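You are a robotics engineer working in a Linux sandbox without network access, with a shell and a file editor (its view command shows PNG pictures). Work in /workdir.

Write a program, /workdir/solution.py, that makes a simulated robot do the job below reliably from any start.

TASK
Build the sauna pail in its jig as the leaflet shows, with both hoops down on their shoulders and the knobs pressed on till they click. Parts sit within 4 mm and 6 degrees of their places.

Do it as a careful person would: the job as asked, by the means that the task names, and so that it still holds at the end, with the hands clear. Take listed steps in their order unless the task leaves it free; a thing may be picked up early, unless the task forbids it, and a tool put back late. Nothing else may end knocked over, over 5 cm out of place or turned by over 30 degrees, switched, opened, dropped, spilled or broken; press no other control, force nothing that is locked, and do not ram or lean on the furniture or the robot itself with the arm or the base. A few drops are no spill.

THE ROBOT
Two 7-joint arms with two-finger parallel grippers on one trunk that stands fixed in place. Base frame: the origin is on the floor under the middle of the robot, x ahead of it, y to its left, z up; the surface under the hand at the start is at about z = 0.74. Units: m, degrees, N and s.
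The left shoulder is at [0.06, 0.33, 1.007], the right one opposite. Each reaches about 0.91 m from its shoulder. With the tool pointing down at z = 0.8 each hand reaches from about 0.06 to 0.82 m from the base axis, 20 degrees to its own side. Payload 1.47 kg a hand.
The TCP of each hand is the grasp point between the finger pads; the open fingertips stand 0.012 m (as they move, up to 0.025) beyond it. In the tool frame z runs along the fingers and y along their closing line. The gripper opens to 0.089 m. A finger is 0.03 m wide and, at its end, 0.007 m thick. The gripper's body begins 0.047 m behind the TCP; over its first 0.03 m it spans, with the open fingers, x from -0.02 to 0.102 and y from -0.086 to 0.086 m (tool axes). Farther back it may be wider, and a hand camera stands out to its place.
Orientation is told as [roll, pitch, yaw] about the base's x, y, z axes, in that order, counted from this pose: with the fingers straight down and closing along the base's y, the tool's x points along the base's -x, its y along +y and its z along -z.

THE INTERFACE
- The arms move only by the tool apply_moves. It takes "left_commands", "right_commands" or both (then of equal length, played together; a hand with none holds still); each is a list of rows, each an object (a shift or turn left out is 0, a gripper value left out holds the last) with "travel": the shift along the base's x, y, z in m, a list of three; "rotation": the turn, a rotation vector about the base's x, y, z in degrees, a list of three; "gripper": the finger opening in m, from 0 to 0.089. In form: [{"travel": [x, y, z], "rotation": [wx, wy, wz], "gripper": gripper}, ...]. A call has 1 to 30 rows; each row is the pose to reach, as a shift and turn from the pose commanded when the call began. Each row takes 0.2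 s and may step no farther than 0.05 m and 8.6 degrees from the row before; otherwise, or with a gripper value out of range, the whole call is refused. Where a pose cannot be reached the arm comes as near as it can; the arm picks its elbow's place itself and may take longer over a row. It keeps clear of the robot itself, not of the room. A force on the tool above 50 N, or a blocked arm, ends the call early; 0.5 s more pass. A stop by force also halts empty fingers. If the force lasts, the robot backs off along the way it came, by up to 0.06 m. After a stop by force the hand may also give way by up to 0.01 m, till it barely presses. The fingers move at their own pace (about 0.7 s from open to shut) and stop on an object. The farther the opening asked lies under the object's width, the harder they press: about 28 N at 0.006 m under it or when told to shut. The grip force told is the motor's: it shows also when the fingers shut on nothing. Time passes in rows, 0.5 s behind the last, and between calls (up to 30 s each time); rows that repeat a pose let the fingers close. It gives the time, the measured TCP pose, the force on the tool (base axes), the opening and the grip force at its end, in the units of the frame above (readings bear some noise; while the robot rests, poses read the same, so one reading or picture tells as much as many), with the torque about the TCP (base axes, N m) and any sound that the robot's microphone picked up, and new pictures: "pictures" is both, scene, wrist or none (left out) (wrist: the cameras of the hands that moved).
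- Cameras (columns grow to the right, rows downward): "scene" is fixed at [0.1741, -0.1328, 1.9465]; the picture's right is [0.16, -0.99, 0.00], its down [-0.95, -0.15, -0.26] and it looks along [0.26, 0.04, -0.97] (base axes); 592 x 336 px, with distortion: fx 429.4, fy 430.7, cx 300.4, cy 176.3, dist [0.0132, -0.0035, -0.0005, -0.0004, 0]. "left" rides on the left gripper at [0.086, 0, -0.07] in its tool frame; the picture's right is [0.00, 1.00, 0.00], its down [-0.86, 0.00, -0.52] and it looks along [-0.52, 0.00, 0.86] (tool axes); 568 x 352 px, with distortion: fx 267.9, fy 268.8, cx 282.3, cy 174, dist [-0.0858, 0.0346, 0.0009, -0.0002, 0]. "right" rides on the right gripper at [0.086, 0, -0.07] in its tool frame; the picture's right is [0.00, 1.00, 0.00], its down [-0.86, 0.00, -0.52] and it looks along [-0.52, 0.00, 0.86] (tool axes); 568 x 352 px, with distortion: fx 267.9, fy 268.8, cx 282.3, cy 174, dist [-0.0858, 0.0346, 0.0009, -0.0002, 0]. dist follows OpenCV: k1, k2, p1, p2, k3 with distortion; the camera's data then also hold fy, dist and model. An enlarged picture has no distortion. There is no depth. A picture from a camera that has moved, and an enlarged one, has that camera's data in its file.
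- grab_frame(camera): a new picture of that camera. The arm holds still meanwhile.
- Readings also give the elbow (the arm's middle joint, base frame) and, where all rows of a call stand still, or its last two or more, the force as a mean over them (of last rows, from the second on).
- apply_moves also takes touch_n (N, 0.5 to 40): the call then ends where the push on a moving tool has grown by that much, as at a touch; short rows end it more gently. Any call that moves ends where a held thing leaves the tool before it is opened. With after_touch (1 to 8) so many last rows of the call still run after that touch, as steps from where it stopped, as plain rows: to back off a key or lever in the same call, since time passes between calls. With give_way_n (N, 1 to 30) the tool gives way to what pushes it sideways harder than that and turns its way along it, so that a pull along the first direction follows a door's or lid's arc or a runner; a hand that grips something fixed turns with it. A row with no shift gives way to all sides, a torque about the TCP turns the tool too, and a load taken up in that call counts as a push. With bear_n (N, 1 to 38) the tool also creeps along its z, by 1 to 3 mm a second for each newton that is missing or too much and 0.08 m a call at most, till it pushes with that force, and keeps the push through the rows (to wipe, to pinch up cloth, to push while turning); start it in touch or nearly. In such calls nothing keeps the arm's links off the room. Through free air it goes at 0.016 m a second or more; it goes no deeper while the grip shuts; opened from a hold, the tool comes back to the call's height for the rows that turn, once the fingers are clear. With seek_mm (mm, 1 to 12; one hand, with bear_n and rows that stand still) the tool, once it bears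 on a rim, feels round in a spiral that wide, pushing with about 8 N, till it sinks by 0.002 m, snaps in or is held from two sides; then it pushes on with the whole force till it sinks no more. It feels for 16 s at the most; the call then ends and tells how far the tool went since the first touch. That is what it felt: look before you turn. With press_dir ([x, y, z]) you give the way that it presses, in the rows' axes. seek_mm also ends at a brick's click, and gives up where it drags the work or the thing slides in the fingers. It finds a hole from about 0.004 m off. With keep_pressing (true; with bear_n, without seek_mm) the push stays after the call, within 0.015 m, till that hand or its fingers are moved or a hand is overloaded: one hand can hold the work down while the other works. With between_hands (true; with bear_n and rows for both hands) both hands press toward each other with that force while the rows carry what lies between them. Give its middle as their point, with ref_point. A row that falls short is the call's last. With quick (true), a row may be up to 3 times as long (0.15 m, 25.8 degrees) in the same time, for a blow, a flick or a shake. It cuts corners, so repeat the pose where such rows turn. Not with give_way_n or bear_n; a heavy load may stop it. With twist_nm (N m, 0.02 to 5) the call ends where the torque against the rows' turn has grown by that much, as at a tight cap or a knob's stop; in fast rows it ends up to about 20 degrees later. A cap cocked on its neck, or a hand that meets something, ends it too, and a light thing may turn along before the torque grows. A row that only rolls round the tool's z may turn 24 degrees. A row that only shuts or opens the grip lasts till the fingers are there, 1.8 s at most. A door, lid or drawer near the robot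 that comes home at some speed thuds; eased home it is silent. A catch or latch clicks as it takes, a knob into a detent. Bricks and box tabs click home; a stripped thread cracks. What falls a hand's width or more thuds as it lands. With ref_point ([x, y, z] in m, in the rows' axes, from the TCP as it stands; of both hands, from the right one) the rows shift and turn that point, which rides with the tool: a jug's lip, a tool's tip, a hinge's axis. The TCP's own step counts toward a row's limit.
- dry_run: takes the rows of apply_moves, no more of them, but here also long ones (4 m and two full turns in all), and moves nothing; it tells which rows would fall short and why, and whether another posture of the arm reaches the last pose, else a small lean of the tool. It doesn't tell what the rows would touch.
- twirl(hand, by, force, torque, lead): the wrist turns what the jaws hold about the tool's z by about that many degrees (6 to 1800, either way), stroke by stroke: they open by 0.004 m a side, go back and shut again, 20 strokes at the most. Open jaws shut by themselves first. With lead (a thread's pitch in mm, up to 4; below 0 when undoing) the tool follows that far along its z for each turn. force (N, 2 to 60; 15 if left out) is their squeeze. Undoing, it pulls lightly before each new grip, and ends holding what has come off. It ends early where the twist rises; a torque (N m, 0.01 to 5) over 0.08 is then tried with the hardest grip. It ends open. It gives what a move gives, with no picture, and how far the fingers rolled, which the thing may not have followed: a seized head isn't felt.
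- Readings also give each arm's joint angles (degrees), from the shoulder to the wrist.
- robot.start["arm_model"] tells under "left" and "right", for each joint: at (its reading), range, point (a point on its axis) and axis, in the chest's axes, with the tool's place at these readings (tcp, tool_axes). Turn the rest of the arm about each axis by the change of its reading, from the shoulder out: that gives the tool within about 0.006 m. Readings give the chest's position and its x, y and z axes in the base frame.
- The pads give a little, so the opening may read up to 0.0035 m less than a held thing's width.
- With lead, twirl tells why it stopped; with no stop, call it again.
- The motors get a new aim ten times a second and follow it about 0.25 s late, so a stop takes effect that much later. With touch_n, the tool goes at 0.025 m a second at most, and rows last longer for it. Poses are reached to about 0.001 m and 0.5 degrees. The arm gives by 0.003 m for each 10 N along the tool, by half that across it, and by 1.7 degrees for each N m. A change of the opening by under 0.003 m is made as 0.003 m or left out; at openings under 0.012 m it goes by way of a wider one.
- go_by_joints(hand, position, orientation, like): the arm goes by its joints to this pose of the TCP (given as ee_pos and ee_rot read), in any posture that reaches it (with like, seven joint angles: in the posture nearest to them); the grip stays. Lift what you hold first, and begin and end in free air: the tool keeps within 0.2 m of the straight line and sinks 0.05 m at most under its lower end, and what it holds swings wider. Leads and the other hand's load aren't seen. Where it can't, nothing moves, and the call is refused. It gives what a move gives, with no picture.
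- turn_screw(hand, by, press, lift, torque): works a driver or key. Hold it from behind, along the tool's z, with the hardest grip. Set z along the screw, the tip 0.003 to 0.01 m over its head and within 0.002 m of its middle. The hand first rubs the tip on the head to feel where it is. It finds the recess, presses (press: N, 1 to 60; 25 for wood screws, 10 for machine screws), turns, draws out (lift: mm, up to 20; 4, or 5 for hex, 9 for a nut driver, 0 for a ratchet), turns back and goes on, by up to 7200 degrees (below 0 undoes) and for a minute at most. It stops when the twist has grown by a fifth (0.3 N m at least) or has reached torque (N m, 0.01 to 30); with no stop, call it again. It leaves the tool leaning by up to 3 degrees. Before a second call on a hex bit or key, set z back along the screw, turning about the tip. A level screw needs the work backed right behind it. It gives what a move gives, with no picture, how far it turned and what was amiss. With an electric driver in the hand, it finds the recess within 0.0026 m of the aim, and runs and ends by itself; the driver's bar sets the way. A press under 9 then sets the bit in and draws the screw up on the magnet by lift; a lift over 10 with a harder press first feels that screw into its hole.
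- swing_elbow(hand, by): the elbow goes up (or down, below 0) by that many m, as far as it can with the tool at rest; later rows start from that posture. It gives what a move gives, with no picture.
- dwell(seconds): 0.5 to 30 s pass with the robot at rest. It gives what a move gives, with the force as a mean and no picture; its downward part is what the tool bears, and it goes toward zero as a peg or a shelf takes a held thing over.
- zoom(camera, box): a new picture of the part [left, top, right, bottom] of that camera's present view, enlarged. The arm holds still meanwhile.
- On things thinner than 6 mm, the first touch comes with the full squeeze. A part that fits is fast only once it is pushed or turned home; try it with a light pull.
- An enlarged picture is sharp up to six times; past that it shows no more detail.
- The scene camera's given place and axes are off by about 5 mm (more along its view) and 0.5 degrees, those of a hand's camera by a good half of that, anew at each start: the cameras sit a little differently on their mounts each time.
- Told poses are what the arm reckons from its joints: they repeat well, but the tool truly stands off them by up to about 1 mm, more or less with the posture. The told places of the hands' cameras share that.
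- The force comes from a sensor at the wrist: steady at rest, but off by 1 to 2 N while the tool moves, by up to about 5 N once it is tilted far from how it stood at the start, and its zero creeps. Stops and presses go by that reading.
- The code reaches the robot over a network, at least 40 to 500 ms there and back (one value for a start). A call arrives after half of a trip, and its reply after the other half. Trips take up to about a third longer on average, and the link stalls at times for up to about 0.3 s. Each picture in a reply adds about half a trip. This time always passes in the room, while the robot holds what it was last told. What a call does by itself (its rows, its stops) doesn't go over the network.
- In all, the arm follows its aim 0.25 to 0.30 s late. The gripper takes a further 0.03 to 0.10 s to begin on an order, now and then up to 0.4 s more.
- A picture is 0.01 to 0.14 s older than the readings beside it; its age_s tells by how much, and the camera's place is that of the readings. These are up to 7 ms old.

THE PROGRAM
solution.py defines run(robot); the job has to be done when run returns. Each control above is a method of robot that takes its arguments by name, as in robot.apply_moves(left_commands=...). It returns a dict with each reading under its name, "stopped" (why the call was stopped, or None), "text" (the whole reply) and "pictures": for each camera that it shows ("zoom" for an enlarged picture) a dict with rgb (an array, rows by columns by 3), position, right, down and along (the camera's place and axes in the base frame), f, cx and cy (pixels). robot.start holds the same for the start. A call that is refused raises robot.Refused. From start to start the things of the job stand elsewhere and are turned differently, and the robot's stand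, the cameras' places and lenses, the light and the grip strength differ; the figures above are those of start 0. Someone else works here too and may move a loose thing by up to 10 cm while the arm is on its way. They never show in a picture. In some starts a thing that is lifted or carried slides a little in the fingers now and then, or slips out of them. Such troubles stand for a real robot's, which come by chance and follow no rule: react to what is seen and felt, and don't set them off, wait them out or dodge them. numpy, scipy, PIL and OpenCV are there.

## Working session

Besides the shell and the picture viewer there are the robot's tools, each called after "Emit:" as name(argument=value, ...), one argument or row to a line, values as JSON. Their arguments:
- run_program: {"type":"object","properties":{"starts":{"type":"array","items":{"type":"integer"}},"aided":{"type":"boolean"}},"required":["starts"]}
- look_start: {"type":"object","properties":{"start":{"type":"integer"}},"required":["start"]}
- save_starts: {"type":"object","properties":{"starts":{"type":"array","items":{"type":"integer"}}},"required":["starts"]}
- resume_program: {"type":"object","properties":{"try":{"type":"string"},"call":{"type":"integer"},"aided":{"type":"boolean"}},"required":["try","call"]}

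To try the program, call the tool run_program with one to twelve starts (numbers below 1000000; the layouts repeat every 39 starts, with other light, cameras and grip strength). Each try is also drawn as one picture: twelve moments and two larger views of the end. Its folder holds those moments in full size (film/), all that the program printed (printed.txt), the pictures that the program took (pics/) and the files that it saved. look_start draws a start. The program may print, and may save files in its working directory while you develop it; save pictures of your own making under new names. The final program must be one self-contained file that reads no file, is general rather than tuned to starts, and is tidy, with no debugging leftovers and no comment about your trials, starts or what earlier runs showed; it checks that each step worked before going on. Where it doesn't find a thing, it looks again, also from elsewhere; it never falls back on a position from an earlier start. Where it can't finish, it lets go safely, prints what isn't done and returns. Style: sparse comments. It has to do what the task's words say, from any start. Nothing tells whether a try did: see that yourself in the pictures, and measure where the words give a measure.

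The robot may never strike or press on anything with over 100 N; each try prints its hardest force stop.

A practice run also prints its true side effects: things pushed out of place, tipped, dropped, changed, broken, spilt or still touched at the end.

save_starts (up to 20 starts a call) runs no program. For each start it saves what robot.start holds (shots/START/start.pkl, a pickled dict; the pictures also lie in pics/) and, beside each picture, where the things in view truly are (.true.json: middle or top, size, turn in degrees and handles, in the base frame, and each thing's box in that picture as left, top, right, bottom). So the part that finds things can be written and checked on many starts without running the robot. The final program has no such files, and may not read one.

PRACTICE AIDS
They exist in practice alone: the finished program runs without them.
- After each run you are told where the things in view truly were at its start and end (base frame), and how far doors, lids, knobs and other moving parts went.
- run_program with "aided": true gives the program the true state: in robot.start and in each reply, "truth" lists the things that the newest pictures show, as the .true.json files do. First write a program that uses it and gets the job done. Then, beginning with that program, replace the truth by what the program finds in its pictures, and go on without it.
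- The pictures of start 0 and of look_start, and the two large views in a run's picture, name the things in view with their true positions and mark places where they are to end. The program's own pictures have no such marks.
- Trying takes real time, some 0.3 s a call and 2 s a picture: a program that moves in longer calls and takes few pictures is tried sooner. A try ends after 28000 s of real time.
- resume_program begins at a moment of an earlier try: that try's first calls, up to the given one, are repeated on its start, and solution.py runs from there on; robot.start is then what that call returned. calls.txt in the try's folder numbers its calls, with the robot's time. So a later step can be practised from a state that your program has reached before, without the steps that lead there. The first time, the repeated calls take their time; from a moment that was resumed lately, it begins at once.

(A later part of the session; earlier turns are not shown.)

```bash
cd /workdir && cat src/e_scene.py
```

```text
# ---------------------------------------------------------------- finding things

KIT = {'short': 12, 'tall': 2, 'wide': 1, 'narrow': 1, 'bar': 1, 'knob': 2}
STAVES, HOOPS = ('short', 'tall'), ('wide', 'narrow')
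FREE = (5, 5, 5, 6, 6, 6)
VOXEL = 0.004
HALF_TURNS = (np.eye(3), rz(180), rx(180), ry(180))


def top_view(views, points, colour):
    """The mean odds of a colour at these points, over the views that have them in sight."""
    total, count = np.zeros(points.shape[:-1]).ravel(), 0.05
    for view in views:
        v, u, _, seen = view.pixels(points.reshape(-1, 3))
        total, count = total + view.odds[colour][v, u] / 255 * seen, count + seen
    return (total / count).reshape(points.shape[:-1]).astype(np.float32)


def nearest_views(thing, views, count):
    points = thing.skin()[::20]
    worth = [view.shows(thing, points).mean() * np.sqrt(view.f[0]) / np.linalg.norm(view.T[:3, 3] - thing.middle)
             for view in views]
    return [views[i] for i in np.argsort(worth)[::-1][:count] if worth[i] > 0]


def flipped(thing, R):
    middle = thing.solid.middle
    return Thing(thing.kind, thing.T @ pose(middle - R @ middle, R))


def frame_about(axis):
    """A rotation whose z is this axis and whose x points as far up as it can."""
    y = unit(np.cross(axis, UP) + [1e-6, 0, 0])
    return np.array([np.cross(y, axis), y, axis]).T


def tilt(T):
    return np.degrees(np.arccos(np.clip(T[2, 2], -1, 1)))


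def levelled(T):
    return pose(T[:3, 3], rz(heading(T[:2, 0] + [T[1, 1], -T[0, 1]])))


def fits(thing, place, within=3.0):
    """Whether a part sits in a place of the pail, to so many mm; a hoop's whole rim has to be down."""
    T, middle = inv(place) @ thing.T, thing.solid.middle
    off = np.linalg.norm(put(T, middle) - middle) / MM
    if thing.kind in HOOPS:
        return off < within and T[2, 3] / MM + HOOP_RADIUS[thing.kind] * np.radians(tilt(T)) < within + 0.5
    yaw = 0 if thing.kind == 'knob' else wrap(heading(T[:, 0]), 180 if thing.kind == 'bar' else 360)
    return off < within and max(tilt(T), abs(yaw)) < 1.5 * within


class Scene:
    """Where the jig, the racks, the leaflet, the table and the parts are."""

    def __init__(self):
        self.outline = None
        self.fixtures, self.built, self.loose, self.blocked = [], [], [], []
        self.random = np.random.default_rng(1)

    @property
    def things(self):
        return self.fixtures + self.built + self.loose

    @property
    def jig(self):
        return self.fixtures[0].T

    @property
    def table(self):
        return self.jig[2, 3]

    def stage(self, views):
        return [view.stage(self.things) for view in views]

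    def find_jig(self, views):
        """A pale disc in a brown ring."""
        points = grid((0.1, 0.95), (-0.6, 0.6), TABLE + 0.029, 0.004)
        r = np.hypot(*np.mgrid[-25:26, -25:26]) * 4
        disc, ring = (np.float32(mask / mask.sum()) for mask in (r < 64, (r > 73) & (r < 98)))
        score = np.minimum(cv2.filter2D(top_view(views, points, PALE), -1, disc),
                           cv2.filter2D(top_view(views, points, BROWN), -1, ring))
        if score.max() < 0.45:
            return False
        self.fixtures = [Thing(kind, pose([*points.reshape(-1, 3)[score.argmax(), :2], TABLE])) for kind in JIG]
        self.fit_jig(views, (12, 8, 5), (), 0)
        return True

    def fit_jig(self, views, reaches, cameras, yaw=3):
        fitted = [thing for thing in self.fixtures if thing.kind in ('base', 'rim', 'rack')]
        quality = refine(fitted, self.stage(views), (10, 10, 0, 0, 0, yaw), reaches, self.jig, cameras, 100)
        self.fixtures[2].T = self.jig
        return quality

    def find_racks(self, views):
        """Long brown blocks near the jig, with felt around them."""
        step, (x, y) = 0.004, self.jig[:2, 3]
        points = grid((x - 0.36, x + 0.36), (y - 0.5, y + 0.5), self.table + 0.02, step)
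        brown = (top_view(views, points, BROWN) - top_view(views, points, FELT))
        brown *= np.linalg.norm(points[..., :2] - (x, y), axis=-1) > 0.108
        cells = np.stack(np.mgrid[-48:49, -48:49], -1) * step
        yaws, scores = np.arange(-90, 90, 2.0), []
        for yaw in yaws:
            out = (np.abs(cells @ rz(yaw)[:2, :2]) - SOLIDS['rack'].corners.max(0)[:2]).max(-1)
            block, border = (mask / mask.sum() for mask in (out < 0, (out > 0.004) & (out < 0.025)))
            scores.append(cv2.filter2D(brown, -1, np.float32(block - 0.7 * border), borderType=0))
        scores = np.array(scores)
        scores *= np.minimum(1, self.inset(points) / 0.03).clip(0)
        for _ in range(2):
            k, i, j = np.unravel_index(scores.argmax(), scores.shape)
            T = pose([*points[i, j, :2], self.table], rz(yaws[k]))
            if scores[k, i, j] > 0.45:
                racks = [Thing('rack', T @ pose([slide, 0, 0])) for slide in (0, -0.008, 0.008)]
                fits = [refine([rack], self.stage(views), (6, 6, 0, 0, 0, 3), (6, 3, 2)) for rack in racks]
                self.fixtures.append(racks[np.argmax(fits)])
            scores[:, (np.abs(put(inv(T), points)[..., :2]) < (0.3, 0.06)).all(-1)] = 0

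    def find_heading(self, views):
        """The base's corners give the jig's heading up to a stave's width; the racks along it tell which one holds."""
        base = self.fixtures[0]
        rough = [heading(thing.T[:, 0]) for thing in self.fixtures if thing.kind == 'rack'] or [0.0]
        turned = [Thing('base', pose(base.T[:3, 3], rz(np.mean(rough) + yaw))) for yaw in np.arange(-12, 13, 4.0)]
        fits = [refine([thing], self.stage(views), (0.5, 0.5, 0, 0, 0, 3), (2, 1.5), thing.T) for thing in turned]
        yaw = np.mean(rough) + wrap(heading(turned[np.argmax(fits)].T[:, 0]) - np.mean(rough), PITCH)
        self.fixtures[:3] = [Thing(kind, pose(base.T[:3, 3], rz(yaw))) for kind in JIG]

    def find_table(self, views):
        points = grid((0.0, 1.3), (-1.2, 1.2), self.table, 0.008)
        felt = ndimage.binary_opening(top_view(views, points, FELT) > 0.62, iterations=2)
        labels, _ = ndimage.label(felt)
        abreast = np.abs(put(inv(self.jig), points)[..., 0]) < 0.1
        sizes = np.bincount(labels[abreast & felt])
        spots = put(inv(self.jig), points[np.isin(labels, np.flatnonzero(sizes > 0.1 * sizes.max()))])
        low, high = np.percentile(spots[:, :2], [0.3, 99.7], axis=0)
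        self.outline = low, high

    def inset(self, points):
        """How far inside the table's edge these points are."""
        spots = put(inv(self.jig), points)[..., :2]
        return np.minimum(spots - self.outline[0], self.outline[1] - spots).min(-1)

    def find_leaflet(self, views):
        """A leaning sheet beyond the jig: white, or brownish in shade."""
        s, t = (a.ravel() for a in np.meshgrid(np.arange(-0.17, 0.6, 0.06), np.arange(-0.27, 0.28, 0.02)))
        points = s[:, None] * SOLIDS['leaflet'].corners[4] * [1, 0, 1] + t[:, None] * [0, 1, 0]
        points[:, 2] = np.maximum(points[:, 2], 0)
        sign = np.where((s > 0) & (np.abs(t) < 0.214), 1.0, -1.5)
        best = self.jig @ pose([0.26, 0, 0])
        for dx, dy, yaw in ((0.02, 0.04, 0), (0.005, 0.01, 4), (0.002, 0.003, 1)):
            poses = [best @ pose([i * dx, j * dy, 0], rz(k * yaw))
                     for i, j, k in itertools.product(range(-5, 6), range(-5, 6), range(-2, 3) if yaw else [0])]
            spots = np.array([put(T, points) for T in poses])
            best = poses[((top_view(views, spots, PAPER) + top_view(views, spots, BROWN)) @ sign).argmax()]
        self.fixtures.append(Thing('leaflet', best))

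    def evidence(self, view):
        """Per pixel, how much better a pale, red or dark thing would account for it than the staged things do."""
        expected = np.array([thing.solid.colour for thing in view.staged] + [FELT], np.uint8)[view.label]
        expected[(view.label < 0) & (self.inset(self.ground(view)) < 0)] = PAPER
        odds = view.odds * np.float32(1 / 255)
        fitting = [odds[FELT], odds[PALE], odds[BROWN] + 0.3 * odds[DARK], odds[RED], odds[DARK] + odds[RED],
                   odds[PAPER] + odds[FELT] + 0.5 * (odds[PALE] + odds[RED] + odds[DARK])]
        fit = np.max([cv2.dilate(np.uint8(expected == c), None) * fitting[c] for c in range(6)], 0)
        fit = np.maximum(fit, odds[FELT])
        gains = [np.log((mine + 0.05) / (fit + 0.05))
                 for mine in (odds[PALE], cv2.dilate(odds[RED], None), odds[DARK] + 0.3 * odds[RED])]
        return {colour: np.minimum(gain, 2 * gain) for colour, gain in zip((PALE, RED, DARK), gains)}

    def changed(self, view):
        """What in this view isn't as it was thought to be, if anything."""
        view.stage(self.things)
        for thing in self.loose:
            felt = view.felt[view.area(thing)]
            if len(felt) > (200 if thing.kind in HOOPS else 40) and felt.mean() > 0.6:
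                return f'a {NAMES[thing.kind]} is gone'
        ground = self.ground(view)
        bare = (view.label < 0) & ~view.blind & (view.rgb[..., 2] < 235) & (self.inset(ground) > 0.02)
        bare = cv2.erode(np.uint8(bare), None, iterations=4) & (put(inv(self.fixtures[-1].T), ground)[..., 0] < -0.03)
        strange = cv2.erode(bare & np.uint8(view.odds[PALE] // 2 + view.odds[RED] // 2 > 100), None)
        return 'something has turned up' if strange.sum() > 150 else None

    def ground(self, view):
        """Where each pixel's ray meets the table's plane."""
        x, y = view.rays((0, 0), view.size)
        ray = np.stack(np.broadcast_arrays(x, y, np.float32(1)), -1) @ view.T[:3, :3].T.astype(np.float32)
        return view.T[:3, 3] + ray * ((self.table - view.T[2, 3]) / np.minimum(ray[..., 2:], -1e-3))

    def volumes(self, views):
        """The mean evidence for each colour in a grid of voxels over the table."""
        origin, shape = self.jig[:3, 3] + [-0.34, -0.66, VOXEL / 2], (175, 330, 52)
        total, count = np.zeros((shape[2], *shape[:2], 3), np.float32), np.full((shape[2], *shape[:2]), 1.5, np.float32)
        i, j = np.indices(shape[:2], np.float32)
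        for view in self.stage(views):
            limit = np.where(view.blind, 0, np.minimum(view.depth, 9)).astype(np.float32)
            view.gains = self.evidence(view)
            layers = cv2.merge([*view.gains.values(), limit])
            K = np.array([[view.f[0], 0, view.c[0]], [0, view.f[1], view.c[1]], [0, 0, 1]])
            P = K @ inv(view.T)[:3]
            for k in range(shape[2]):
                H = np.c_[P[:, 1] * VOXEL, P[:, 0] * VOXEL, P @ [*origin + UP * k * VOXEL, 1]]
                layer = cv2.warpPerspective(layers, H, shape[1::-1], flags=cv2.WARP_INVERSE_MAP | cv2.INTER_NEAREST)
                depth = np.float32(H[2, 0]) * j + np.float32(H[2, 1]) * i + np.float32(H[2, 2])
                seen = (depth > 0.05) & (depth < layer[..., 3])
                total[k] += layer[..., :3] * seen[..., None]
                count[k] += seen
        return {colour: Volume(origin, (total[..., n] / count).transpose(1, 2, 0))
                for n, colour in enumerate((PALE, RED, DARK))}

    def missing(self):
        kinds = [thing.kind for thing in self.built + self.loose]
        return [kind for kind, count in KIT.items() for _ in range(count - kinds.count(kind))]

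    def find_parts(self, views):
        """Adds the parts that these views show and that aren't known yet, then reconsiders the doubtful ones."""
        known, tried = list(self.loose), []
        for _ in range(3):
            before = len(self.loose)
            for colour, volume in self.volumes(views).items():
                failures = 0
                while failures < 2 + 3 * any(SOLIDS[kind].colour == colour for kind in self.missing()):
                    seed = volume.seed()
                    if seed is None:
                        break
                    if any(colour == c and np.linalg.norm(seed - p) < 0.01 for c, p in tried):
                        continue
                    thing = self.part_at(seed, [k for k in KIT if SOLIDS[k].colour == colour], volume, views)
                    if thing:
                        volume.clear(thing)
                        self.loose.append(thing)
                        self.stage(views)
                    else:
                        failures += 1
                        tried.append((colour, seed))
            for thing in self.loose[before:]:
                if tilt(thing.T) > 1 or thing.quality < 0.3:
                    self.reconsider(thing, views)
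            if len(self.loose) == before:
                break
        for kind, count in KIT.items():
            rivals = sorted((t for t in self.loose if t.kind == kind), key=lambda t: -(t in known) - t.quality * t.cover)
            for thing in rivals[count - sum(t.kind == kind for t in self.built):]:
                print('surplus', thing.kind, thing.middle.round(3), round(tilt(thing.T)), thing.quality, thing.cover)  # DEV
                self.loose.remove(thing)

    def from_jig(self, thing):
        return np.linalg.norm((thing.skin() - self.jig[:3, 3])[:, :2], axis=1).min()

    def encircles(self, hoop):
        return np.linalg.norm((hoop.middle - self.jig[:3, 3])[:2]) < 0.015 and hoop.middle[2] < self.table + 0.135

    def cover(self, thing, views):
        """How well the colours in these views bear a part out."""
        for view in views:
            view.gains = self.evidence(view.stage([other for other in self.things if other is not thing]))
        gain, area = np.sum([view.gain(thing) for view in views] + [(0, 1e-9)], 0)
        return gain / area

    def see_through(self, thing, views):
        """The share of a part's pixels that show the felt instead; pale wood in shade passes for brown."""
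        felt = [view.felt[view.area(thing)] for view in self.stage(views)]
        return np.concatenate(felt + [[False]]).mean()

    def recheck(self, thing, views):
        """Fits a loose part afresh to some close views."""
        self.stage(views)
        thing.quality = self.settle(thing, views, (3, 2, 1))
        thing.cover = self.cover(thing, views)

    def follow(self, thing, views):
        """Fits a part that was slid along the table, and may have lagged or turned."""
        guesses = [Thing(thing.kind, pose(thing.middle + [x, y, 0], rz(yaw)) @ shifted(thing.T, -thing.middle))
                   for x, y, yaw in itertools.product((0, 0.008, -0.008), (0, 0.008, -0.008), (0, 9, -9, 18, -18))]
        for view in views:
            view.stage([other for other in self.things if other is not thing])
        thing.T = max(guesses, key=lambda guess: refine([guess], views, (6, 6, 0.5, 1, 1, 8), (6, 4, 2, 1))).T

    def measure_built(self, views, register=True):
        """Fits each part of the pail to the views, and forgets those that they don't show."""
        for view in self.stage(views) if register else ():
            rim = Thing('rim', self.jig)
            refine([rim], [view.stage([t for t in self.things if t.kind != 'rim'] + [rim])], (1, 1, 0, 0, 0, 0), (2, 1), most=300)
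            view.told = self.jig @ inv(rim.T) @ view.told
            view.patches.clear()
        for thing in list(self.built):
            near = nearest_views(thing, self.stage(views), 6)
            starts, leeway = [np.eye(4)], (1.5, 1.5, 4, 3, 3, 1)
            if thing.kind in STAVES:
                starts, leeway = [pose(R=ry(lean)) for lean in (0, 1.4, -1.4)], (0.5, 0.7, 0.7, 1.2, 1.5, 1)
            elif thing.kind in HOOPS:
                starts += [pose(0.007 * UP, turn(rz(yaw) @ [5, 0, 0])) for yaw in range(0, 360, 60)]
            guesses = [Thing(thing.kind, thing.T @ start) for start in starts]
            for view in near:
                view.stage([other for other in self.things if other is not thing])
            for guess in guesses:
                guess.quality = refine([guess], near, leeway, (3, 2, 1), guess.T)
            best = max(guesses, key=lambda guess: guess.quality + 0.02 * (guess is guesses[0]))
            thing.T, thing.quality = best.T, best.quality
            thing.cover = self.cover(thing, near)
            if self.see_through(thing, near) > 0.04 if thing.kind == 'short' else thing.cover < -0.5:
                print('dropping', thing.kind, thing.quality, thing.cover)  # DEV
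                self.built.remove(thing)
        self.stage(views)

    def part_at(self, seed, kinds, volume, views):
        """The part that best accounts for the evidence around this point, if any does."""
        found = [(*volume.search(kind, volume.guesses(kind, seed, self.table, self.random), self.random), kind)
                 for kind in kinds]
        guesses = []
        for score, T, kind in found:
            if score > max(0.2, 0.7 * max(f[0] for f in found)):
                guesses += [Thing(kind, volume.search(kind, flipped(Thing(kind, T), R).T[None], self.random, 0.4)[1])
                            for R in HALF_TURNS[:4 if kind in STAVES else 1]]
                guesses += self.rest_poses(Thing(kind, T))
        thing = guesses and self.best_of(guesses, views)
        if thing:
            core = put(thing.T, thing.solid.core)
            shared = max((other.solid.distance(put(inv(other.T), core)) < 0).mean() for other in self.things)
            if thing.quality > 0.18 and thing.cover > 0.3 and shared < 0.15 and not self.printed(thing):
                return thing

    def printed(self, thing):
        """Whether this is only a picture on the leaflet, or something behind it."""
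        spots = [put(inv(other.T), thing.middle) for other in self.fixtures if other.kind == 'leaflet']
        return any(x > 0.566 * z - 0.008 and abs(y) < 0.24 for x, y, z in spots)

    def rest_poses(self, thing):
        """The ways that a part near this pose could stand or lie."""
        axis, middle = thing.T[:3, 0 if thing.kind == 'bar' else 2], thing.middle
        if thing.kind == 'bar':
            turns = [frame_about(axis) @ ry(-90) @ rx(roll) for roll in (90, 180)]
        elif thing.kind in STAVES and abs(axis[2]) < 0.9:
            turns = [frame_about(way * axis) @ rz(roll) for way in (1, -1) for roll in (0, 180)]
        else:
            upright = [levelled(flipped(thing, R).T)[:3, :3] for R in HALF_TURNS[2 * (axis[2] < 0):][:2]]
            return [Thing(thing.kind, pose([*(middle - R @ thing.solid.middle)[:2], self.table], R))
                    for R in upright[:1 + (thing.kind in STAVES)]]
        return [Thing(thing.kind, pose(middle - R @ thing.solid.middle, R)) for R in turns]

    def reconsider(self, thing, views):
        """Tries the other ways that a part could lie, given all the rest."""
        self.loose.remove(thing)
        near = self.stage(nearest_views(thing, views, 8))
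        for view in near:
            view.gains = self.evidence(view)
        best = self.best_of([Thing(thing.kind, thing.T)] + self.rest_poses(thing), near)
        if thing.kind in STAVES and tilt(best.T) > 20:
            slides = [Thing(best.kind, best.T @ pose(slide * UP)) for slide in (0, -0.025, -0.012, 0.012, 0.025)]
            best = self.best_of(slides, near)
            best = self.best_of([flipped(best, R @ rz(roll)) for R in HALF_TURNS for roll in (0, 90)], near)
            best = self.best_of([Thing(best.kind, best.T @ pose([x, y, 0])) for x, y in
                                 ((0, 0), (0.007, 0), (-0.007, 0), (0, 0.008), (0, -0.008))], near)
        thing.T, thing.quality, thing.cover = best.T, best.quality, best.cover
        self.loose.append(thing)
        self.stage(views)

    def best_of(self, guesses, views, reaches=(6, 4, 2.5, 1.5)):
        near = nearest_views(guesses[0], views, 8)
        worth = []
        for thing in guesses:
            thing.quality = self.settle(thing, near, reaches)
            gain, area = np.sum([view.gain(thing) for view in near] + [(0, 1e-9)], 0)
            sunk = self.table - put(thing.T, thing.solid.corners)[:, 2].min()
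            thing.cover = gain / area
            likely = 0.5 if thing.kind not in STAVES and tilt(thing.T) > 1 else 0.7 if sunk > 0.004 else 1
            worth.append(likely * thing.quality * max(gain, 0))
        return guesses[np.argmax(worth)]

    def settle(self, thing, views, reaches):
        """Fits a loose part to the views; one that all but stands on the table is stood on it."""
        if thing.kind not in STAVES and thing.T[2, 2] < -0.7:
            thing.T = flipped(thing, rx(180)).T
        standing = tilt(thing.T) < 0.5 and abs(thing.T[2, 3] - self.table) < MM
        quality = refine([thing], views, (5, 5, 0.2, 0, 0, 6) if standing else FREE, reaches)
        if tilt(thing.T) < 2.5 and abs(thing.T[2, 3] - self.table) < 0.004:
            middle, thing.T = thing.middle, levelled(thing.T)
            thing.T[:3, 3] += np.r_[(middle - thing.middle)[:2], self.table - thing.T[2, 3]]
            quality = 1.1 * refine([thing], views, (3, 3, 0.2, 0, 0, 5), reaches[-2:])
        return quality


class Volume:
    """Evidence for one colour, voxel by voxel."""

    def __init__(self, origin, values):
        self.origin, self.values = origin, np.ascontiguousarray(np.maximum(values, -1.5))
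        self.cells = np.argwhere(self.values > 0.5)
        self.density = ndimage.uniform_filter(np.maximum(self.values, 0), 3)[tuple(self.cells.T)]

    def seed(self):
        """The densest spot that hasn't been handed out yet."""
        if len(self.cells) and self.density.max() > 0.3:
            cell = self.cells[self.density.argmax()]
            self.density[np.abs(self.cells - cell).max(1) < 5] = 0
            return self.origin + cell * VOXEL

    def clear(self, thing):
        points = put(inv(thing.T), self.origin + self.cells * VOXEL)
        near = np.flatnonzero(np.linalg.norm(points - thing.solid.middle, axis=1) < thing.solid.radius + 0.02)
        distance = thing.solid.distance(points[near])
        self.density[near[distance < 0.008]] = 0
        self.values[tuple(self.cells[near[distance < 0.003]].T)] = -0.5

    def score(self, points, poses):
        cells = (poses[:, :3, :3] @ points.T + (poses[:, :3, 3] - self.origin)[..., None]) / VOXEL
        cells = np.rint(cells).astype(np.int32).transpose(1, 0, 2)
        values = self.values.take(np.ravel_multi_index(cells, self.values.shape, mode='clip'))
        return np.where(cells[2] < 0, -1.5, values).mean(1)

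    def guesses(self, kind, seed, table, random, n=3000):
        """Poses through the seed: a third standing on the table, a third lying flat, a third any way."""
        core = SOLIDS[kind].core
        poses = np.tile(np.eye(4), (n, 1, 1))
        angles = np.c_[random.choice([0, 90, 180], n), np.full(n, 90 * (kind in STAVES)), random.uniform(0, 360, n)]
        angles[::3, :2] = 0
        angles[1::3, :2] = random.uniform(0, 360, (n // 3, 2)) if kind not in HOOPS else random.normal(0, 8, (n // 3, 2))
        poses[:, :3, :3] = Rotation.from_euler('zyz', angles, degrees=True).as_matrix()
        poses[:, :3, 3] = seed - np.einsum('nij,nj->ni', poses[:, :3, :3], core[random.integers(len(core), size=n)])
        poses[::3, 2, 3] = table
        return poses

    def search(self, kind, poses, random, boldness=1.0):
        """The best score and pose that a random search from these poses finds."""
        solid = SOLIDS[kind]
        scores = self.score(solid.core[::3], poses)
        for size in boldness * np.array([1, 0.8, 0.6, 0.45, 0.3, 0.2, 0.15]):
            parents = np.repeat(poses[np.argsort(scores)[-10:]], 40 if len(poses) > 1 else 400, 0)
            steps = np.tile(np.eye(4), (len(parents), 1, 1))
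            angles = random.normal(0, size, (len(parents), 3)) * ([8, 8, 25] if kind in STAVES else [8, 6, 8])
            steps[:, :3, :3] = Rotation.from_rotvec(angles, degrees=True).as_matrix()
            steps[:, :3, 3] = random.normal(0, 0.006 * size, (len(parents), 3))
            steps[:, :3, 3] += solid.middle - steps[:, :3, :3] @ solid.middle
            steps[::40] = np.eye(4)
            poses = parents @ steps
            scores = self.score(solid.core, poses)
        return scores.max(), poses[scores.argmax()]
```

```bash
cd /workdir && cat src/f_rig.py src/h_look.py
```

```text
# ---------------------------------------------------------------- robot

class Rig:
    """The robot's controls, in terms of 4x4 tool poses."""

    def __init__(self, robot):
        self.robot, self.now, self.clicks = robot, robot.start, 0
        self.arm = {hand: Arm(robot.start, hand) for hand in HANDS}
        self.cameras = {name: Camera(name) for name in HANDS}

    def tool(self, hand):
        R = Rotation.from_euler('xyz', self.now[hand + '_ee_rot'], degrees=True).as_matrix()
        return pose(self.now[hand + '_ee_pos'], R @ DOWN)

    def joints(self, hand):
        return np.array(self.now[hand + '_joint angles'])

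    def opening(self, hand):
        return self.now[hand + '_grip_width']

    def force(self, hand):
        return np.array(self.now.get(hand + '_mean force') or self.now[hand + '_ft_force'])

    def call(self, control, **arguments):
        reply = control(**arguments)
        self.clicks += any(sound in str(reply.get('heard')) for sound in ('snap', 'click'))
        return reply

    def act(self, control, **arguments):
        """Tells why the call was stopped or refused, if it was."""
        try:
            self.now = self.call(control, **arguments)
        except self.robot.Refused as refusal:
            return str(refusal)
        return self.now['stopped']

    def rest(self):
        self.act(self.robot.dwell, seconds=0.5)

    def play(self, hand, poses, grip=None, **options):
        """One call of rows through these poses; tells why it stopped early, if it did."""
        start = self.tool(hand)
        rows = [{'travel': (T[:3, 3] - start[:3, 3]).tolist(), 'rotation': rotvec(T[:3, :3] @ start[:3, :3].T).tolist()}
                for T in poses]
        if grip is not None:
            rows[0]['gripper'] = float(np.clip(grip, 0, 0.089))
        return self.act(self.robot.apply_moves, **{hand + '_commands': rows}, **options)

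    def move(self, hand, *corners, step=0.03, **options):
        """Straight from corner to corner, with a pause at each so that none is cut."""
        poses, last = [], self.tool(hand)
        for T in corners:
            if gap(last, T)[0] > 0.002 or T is corners[-1]:
                poses += polyline([last, T], step, 7.0)[1:] + [T] * (T is not corners[-1] and step > 0.01)
                last = T
        for first in range(0, len(poses), 30):
            stopped = self.play(hand, poses[first:first + 30], **options)
            if stopped:
                return stopped

    def go(self, hand, *corners, **options):
        stopped = self.move(hand, *corners, **options)
        if stopped or gap(self.tool(hand), corners[-1])[0] > 0.006:
            raise Mishap(stopped or 'the arm fell short')

    def arrive(self, hand, T, **options):
        """Goes to a pose and corrects what is left over."""
        self.go(hand, T, T.copy(), **options)
        distance, angle = gap(self.tool(hand), T)
        if distance > 0.5 * MM or angle > 0.35:
            self.go(hand, T, T.copy())

    def press(self, hand, T, force):
        """Pushes down toward T till it clicks or bears this force, and eases off. Tells whether it clicked.

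        The arm gives sideways under load, so each small step also steers back to the plumb line.
        """
        clicks, idle = self.clicks, self.force(hand)[2]

        def step(rise):
            return self.play(hand, [pose([*T[:2, 3], self.tool(hand)[2, 3] + rise], T[:3, :3])] * 2)

        self.move(hand, T, step=0.001, touch_n=4)
        for _ in range(30):
            print('   ', ((self.tool(hand) - T)[:3, 3] / MM).round(1), self.force(hand), self.opening(hand), self.now.get('heard'))  # DEV
            if self.clicks > clicks or self.force(hand)[2] - idle > force or self.tool(hand)[2, 3] < T[2, 3] or step(-0.0025):
                break
        for _ in range(15):
            if self.force(hand)[2] - idle > 2.5:
                step(0.006)
        return self.clicks > clicks

    def grip(self, hand, opening):
        self.play(hand, [self.tool(hand)], grip=opening)

    def swing(self, hand, T, q):
        angles = Rotation.from_matrix(T[:3, :3] @ DOWN).as_euler('xyz', degrees=True)
        return self.act(self.robot.go_by_joints, hand=hand, position=T[:3, 3].tolist(), orientation=angles.tolist(),
                        like=np.asarray(q).tolist())

    def view(self, name, picture):
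        return View(picture, self.cameras[name], self.tool(name), self.opening(name))

    def picture(self, name, points=None, most=6.0):
        """A new view; with points, enlarged to what they span."""
        camera = self.cameras[name]
        if points is not None:
            uv = camera.raw_pixels(self.tool(name), points)
            low, high = np.maximum(uv.min(0) - 8, 0), np.minimum(uv.max(0) + 8, camera.size)
            half = camera.size / 2 * max(((high - low) / camera.size).max(), 1 / most)
            if half[0] < 0.42 * camera.size[0]:
                middle = np.clip((low + high) / 2, half, camera.size - half)
                box = np.r_[middle - half, middle + half].round().astype(int).tolist()
                return self.view(name, self.call(self.robot.zoom, camera=name, box=box)['pictures']['zoom'])
        return self.view(name, self.call(self.robot.grab_frame, camera=name)['pictures'][name])


def polyline(corners, step, degrees):
    poses = [corners[0]]
    for A, B in zip(corners, corners[1:]):
        distance, angle = gap(A, B)
        n = int(np.ceil(max(distance / step, angle / degrees, 1e-6)))
        poses += [blend(A, B, (i + 1) / n) for i in range(n)]
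    return poses


def aimed(eye, target, roll):
    """The tool pose that puts its camera at the eye, looking at the target."""
    along = unit(np.asarray(target) - eye)
    right = unit(np.cross(UP, along + [1e-4, 0, 0]))
    right = unit(right - along * (right @ along))
    return pose(eye, np.array([right, np.cross(along, right), along]).T @ rz(roll)) @ inv(MOUNT)


# ---------------------------------------------------------------- getting about and looking round

# Eye and target of the left camera, from the jig; the right one takes their mirror images.
SURVEY = (((-0.30, 0.10, 0.38), (-0.05, 0.12)), ((-0.26, 0.45, 0.38), (-0.03, 0.38)), ((-0.08, 0.66, 0.38), (0, 0.36)),
          ((0.18, 0.48, 0.40), (0, 0.33)), ((-0.03, 0.30, 0.44), (0, 0.30)), ((0.19, 0.14, 0.40), (0, 0.14)),
          ((0.02, 0.00, 0.40), (0.12, 0.15)), ((-0.14, -0.06, 0.38), (-0.06, 0.20)))
SIDE = {'left': 1, 'right': -1}


class Looker:
    """Moves the arms through the free air above the table and keeps the scene up to date."""

    def __init__(self, robot):
        self.rig, self.scene = Rig(robot), Scene()
        self.parked, self.views = set(), []
        self.held = self.origin = None

    def rise(self, hand):
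        """Takes the hand from wherever it is up to the free air."""
        rig = self.rig
        tool = rig.tool(hand)
        drop = tool[2, 3] - put(tool, self.outline(hand))[:, 2].min()
        if tool[2, 3] - drop < CEILING - 0.01:
            lane = Planner(rig.arm, self.scene).lane(hand, [tool], rig.joints(hand), self.outline(hand))
            rig.move(hand, *(lane[0][1:] if lane else [pose([*tool[:2, 3], CEILING + drop], tool[:3, :3])]))

    def outline(self, hand):
        """The corners of the gripper and of what it holds, in the tool's frame."""
        corners = gripper(self.rig.opening(hand)).corners
        return np.r_[corners, put(self.held.T, self.held.solid.corners)] if self.held else corners

    def travel(self, hand, T, q, detours=3):
        for other in HANDS:
            if other != hand and other not in self.parked:
                self.park(other)
        self.rise(hand)
        self.swing(hand, T, q, detours)

    def swing(self, hand, T, q, detours=3):
        """By the joints to a pose in the free air, by way of higher ones where the hand would dip."""
        rig, arm = self.rig, self.rig.arm[hand]
        self.parked.discard(hand)
        postures = np.linspace(rig.joints(hand), q, 21)
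        path = arm.forward(postures)[0]
        dips = CEILING - (path[:, 2, :3] @ self.outline(hand).T).min(1) - path[:, 2, 3]
        i = 3 + dips[3:-3].argmax()
        if dips[i] <= 0.035 or not detours:
            clock, stopped, i = rig.now['clock'], rig.swing(hand, T, q), 10
            if not stopped:
                return
            if rig.now['clock'] > clock or not detours:
                raise Mishap(stopped)
        lane = Planner(rig.arm, self.scene).lane(hand, [path[i]], postures[i], self.outline(hand))
        if lane:
            self.swing(hand, lane[0][-1], lane[1], detours - 1)
        self.swing(hand, T, q, detours - 1 if lane else 0)

    def park(self, hand):
        T = pose([0.25, 0.6 * SIDE[hand], 1.15], rz(-40 * SIDE[hand]) @ DOWN)
        self.rise(hand)
        self.swing(hand, T, self.rig.arm[hand].postures(T)[0][0])
        self.parked.add(hand)

    def look(self, hand, eye, target):
        """Brings the hand's camera near the eye point, aimed at the target; tells whether it got there."""
        arm = self.rig.arm[hand]
        inward = unit((arm.point[0] - eye) * [1, 1, 0])
        ways = itertools.product((0, 0.04, 0.08, 0.12, 0.16, -0.04, -0.08, -0.12), (0, 20, -20, 45, -45, 80, -80, 120, -120, 180))
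        tools = np.array([aimed(eye + pull * inward, target, roll)
                          for pull, roll in sorted(ways, key=lambda way: 1500 * abs(way[0]) + abs(way[1]))])
        for T, q, ok in zip(tools, *arm.postures(tools)):
            corners = put(T, gripper(0.089).corners)
            apart = np.linalg.norm((corners - arm.point[0])[:, :2], axis=1).min()
            if ok and arm.slack(q) > 10 and corners[:, 2].min() > CEILING - 0.009 and apart > 0.14:
                try:
                    self.travel(hand, T, q)
                except Mishap:
                    continue
                self.rig.rest()
                return True
        return False

    def find_jig(self):
        views = []
        for hand, eye, target in (('left', (0.33, 0, 1.25), (0.5, -0.07)), ('left', (0.5, 0.12, 1.22), (0.5, -0.07)),
                                  ('left', (0.4, 0.3, 1.25), (0.5, 0.25)), ('right', (0.4, -0.3, 1.25), (0.5, -0.3)),
                                  ('right', (0.55, -0.1, 1.2), (0.65, 0))):
            if self.look(hand, np.array(eye), (*target, TABLE)):
                views.append(self.rig.picture(hand))
            if len(views) > 1 and self.scene.find_jig(views):
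                return
        raise Mishap('the jig was not found')

    def survey(self, turned, more=False):
        """Pictures from all round, afresh or in addition to the last ones. The first also set the cameras right."""
        rig, scene = self.rig, self.scene
        first, centre = scene.outline is None, scene.jig[:3, 3]
        ring = centre + np.r_[circle(105, 0), circle(105, 32)] * MM
        self.views, close = self.views if more else [], []
        for hand in sorted(HANDS, key=lambda hand: hand in self.parked):
            mirror = np.array([1, SIDE[hand], 1])
            if rig.opening(hand) < 0.08:
                self.rise(hand)
                rig.grip(hand, 0.089)
            for k, (eye, target) in enumerate(SURVEY):
                target = np.array([*target, 0])
                if self.look(hand, centre + mirror * (target + rz(turned) @ (eye - target)), centre + mirror * target):
                    self.views.append(rig.picture(hand))
                    if first and k in (0, 5):
                        close.append(rig.picture(hand, ring))
            for angle in (-130, -40, 50, 140) if first else ():
                if self.look(hand, centre + mirror * (rz(angle) @ [0.13, 0, 0.365]), centre + 0.03 * UP):
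                    close.append(rig.picture(hand, ring))
        scene.loose, cameras = [], list(rig.cameras.values())
        del scene.fixtures[3:]
        if first:
            scene.fit_jig(close, (6, 4, 3), cameras, 0)
            scene.find_table(self.views)
        scene.find_racks(self.views)
        if first:
            scene.find_heading(close)
            scene.fit_jig(close + self.views, (3, 2, 1.5), cameras)
            for rack in scene.fixtures[3:]:
                refine([rack], scene.stage(self.views), (3, 3, 0, 0, 0, 2), (2, 1.5))
            scene.fit_jig(close + self.views, (1.5, 1), cameras)
        scene.find_leaflet(self.views)
        scene.measure_built(self.views, register=False)
        scene.find_parts(self.views)

    def glance(self, hand):
        """A wide picture; a mishap if it shows that things have moved."""
        self.rig.rest()
        view = self.rig.picture(hand)
        change = self.scene.changed(view)
        if change:
            raise Mishap(change)
        return view
```

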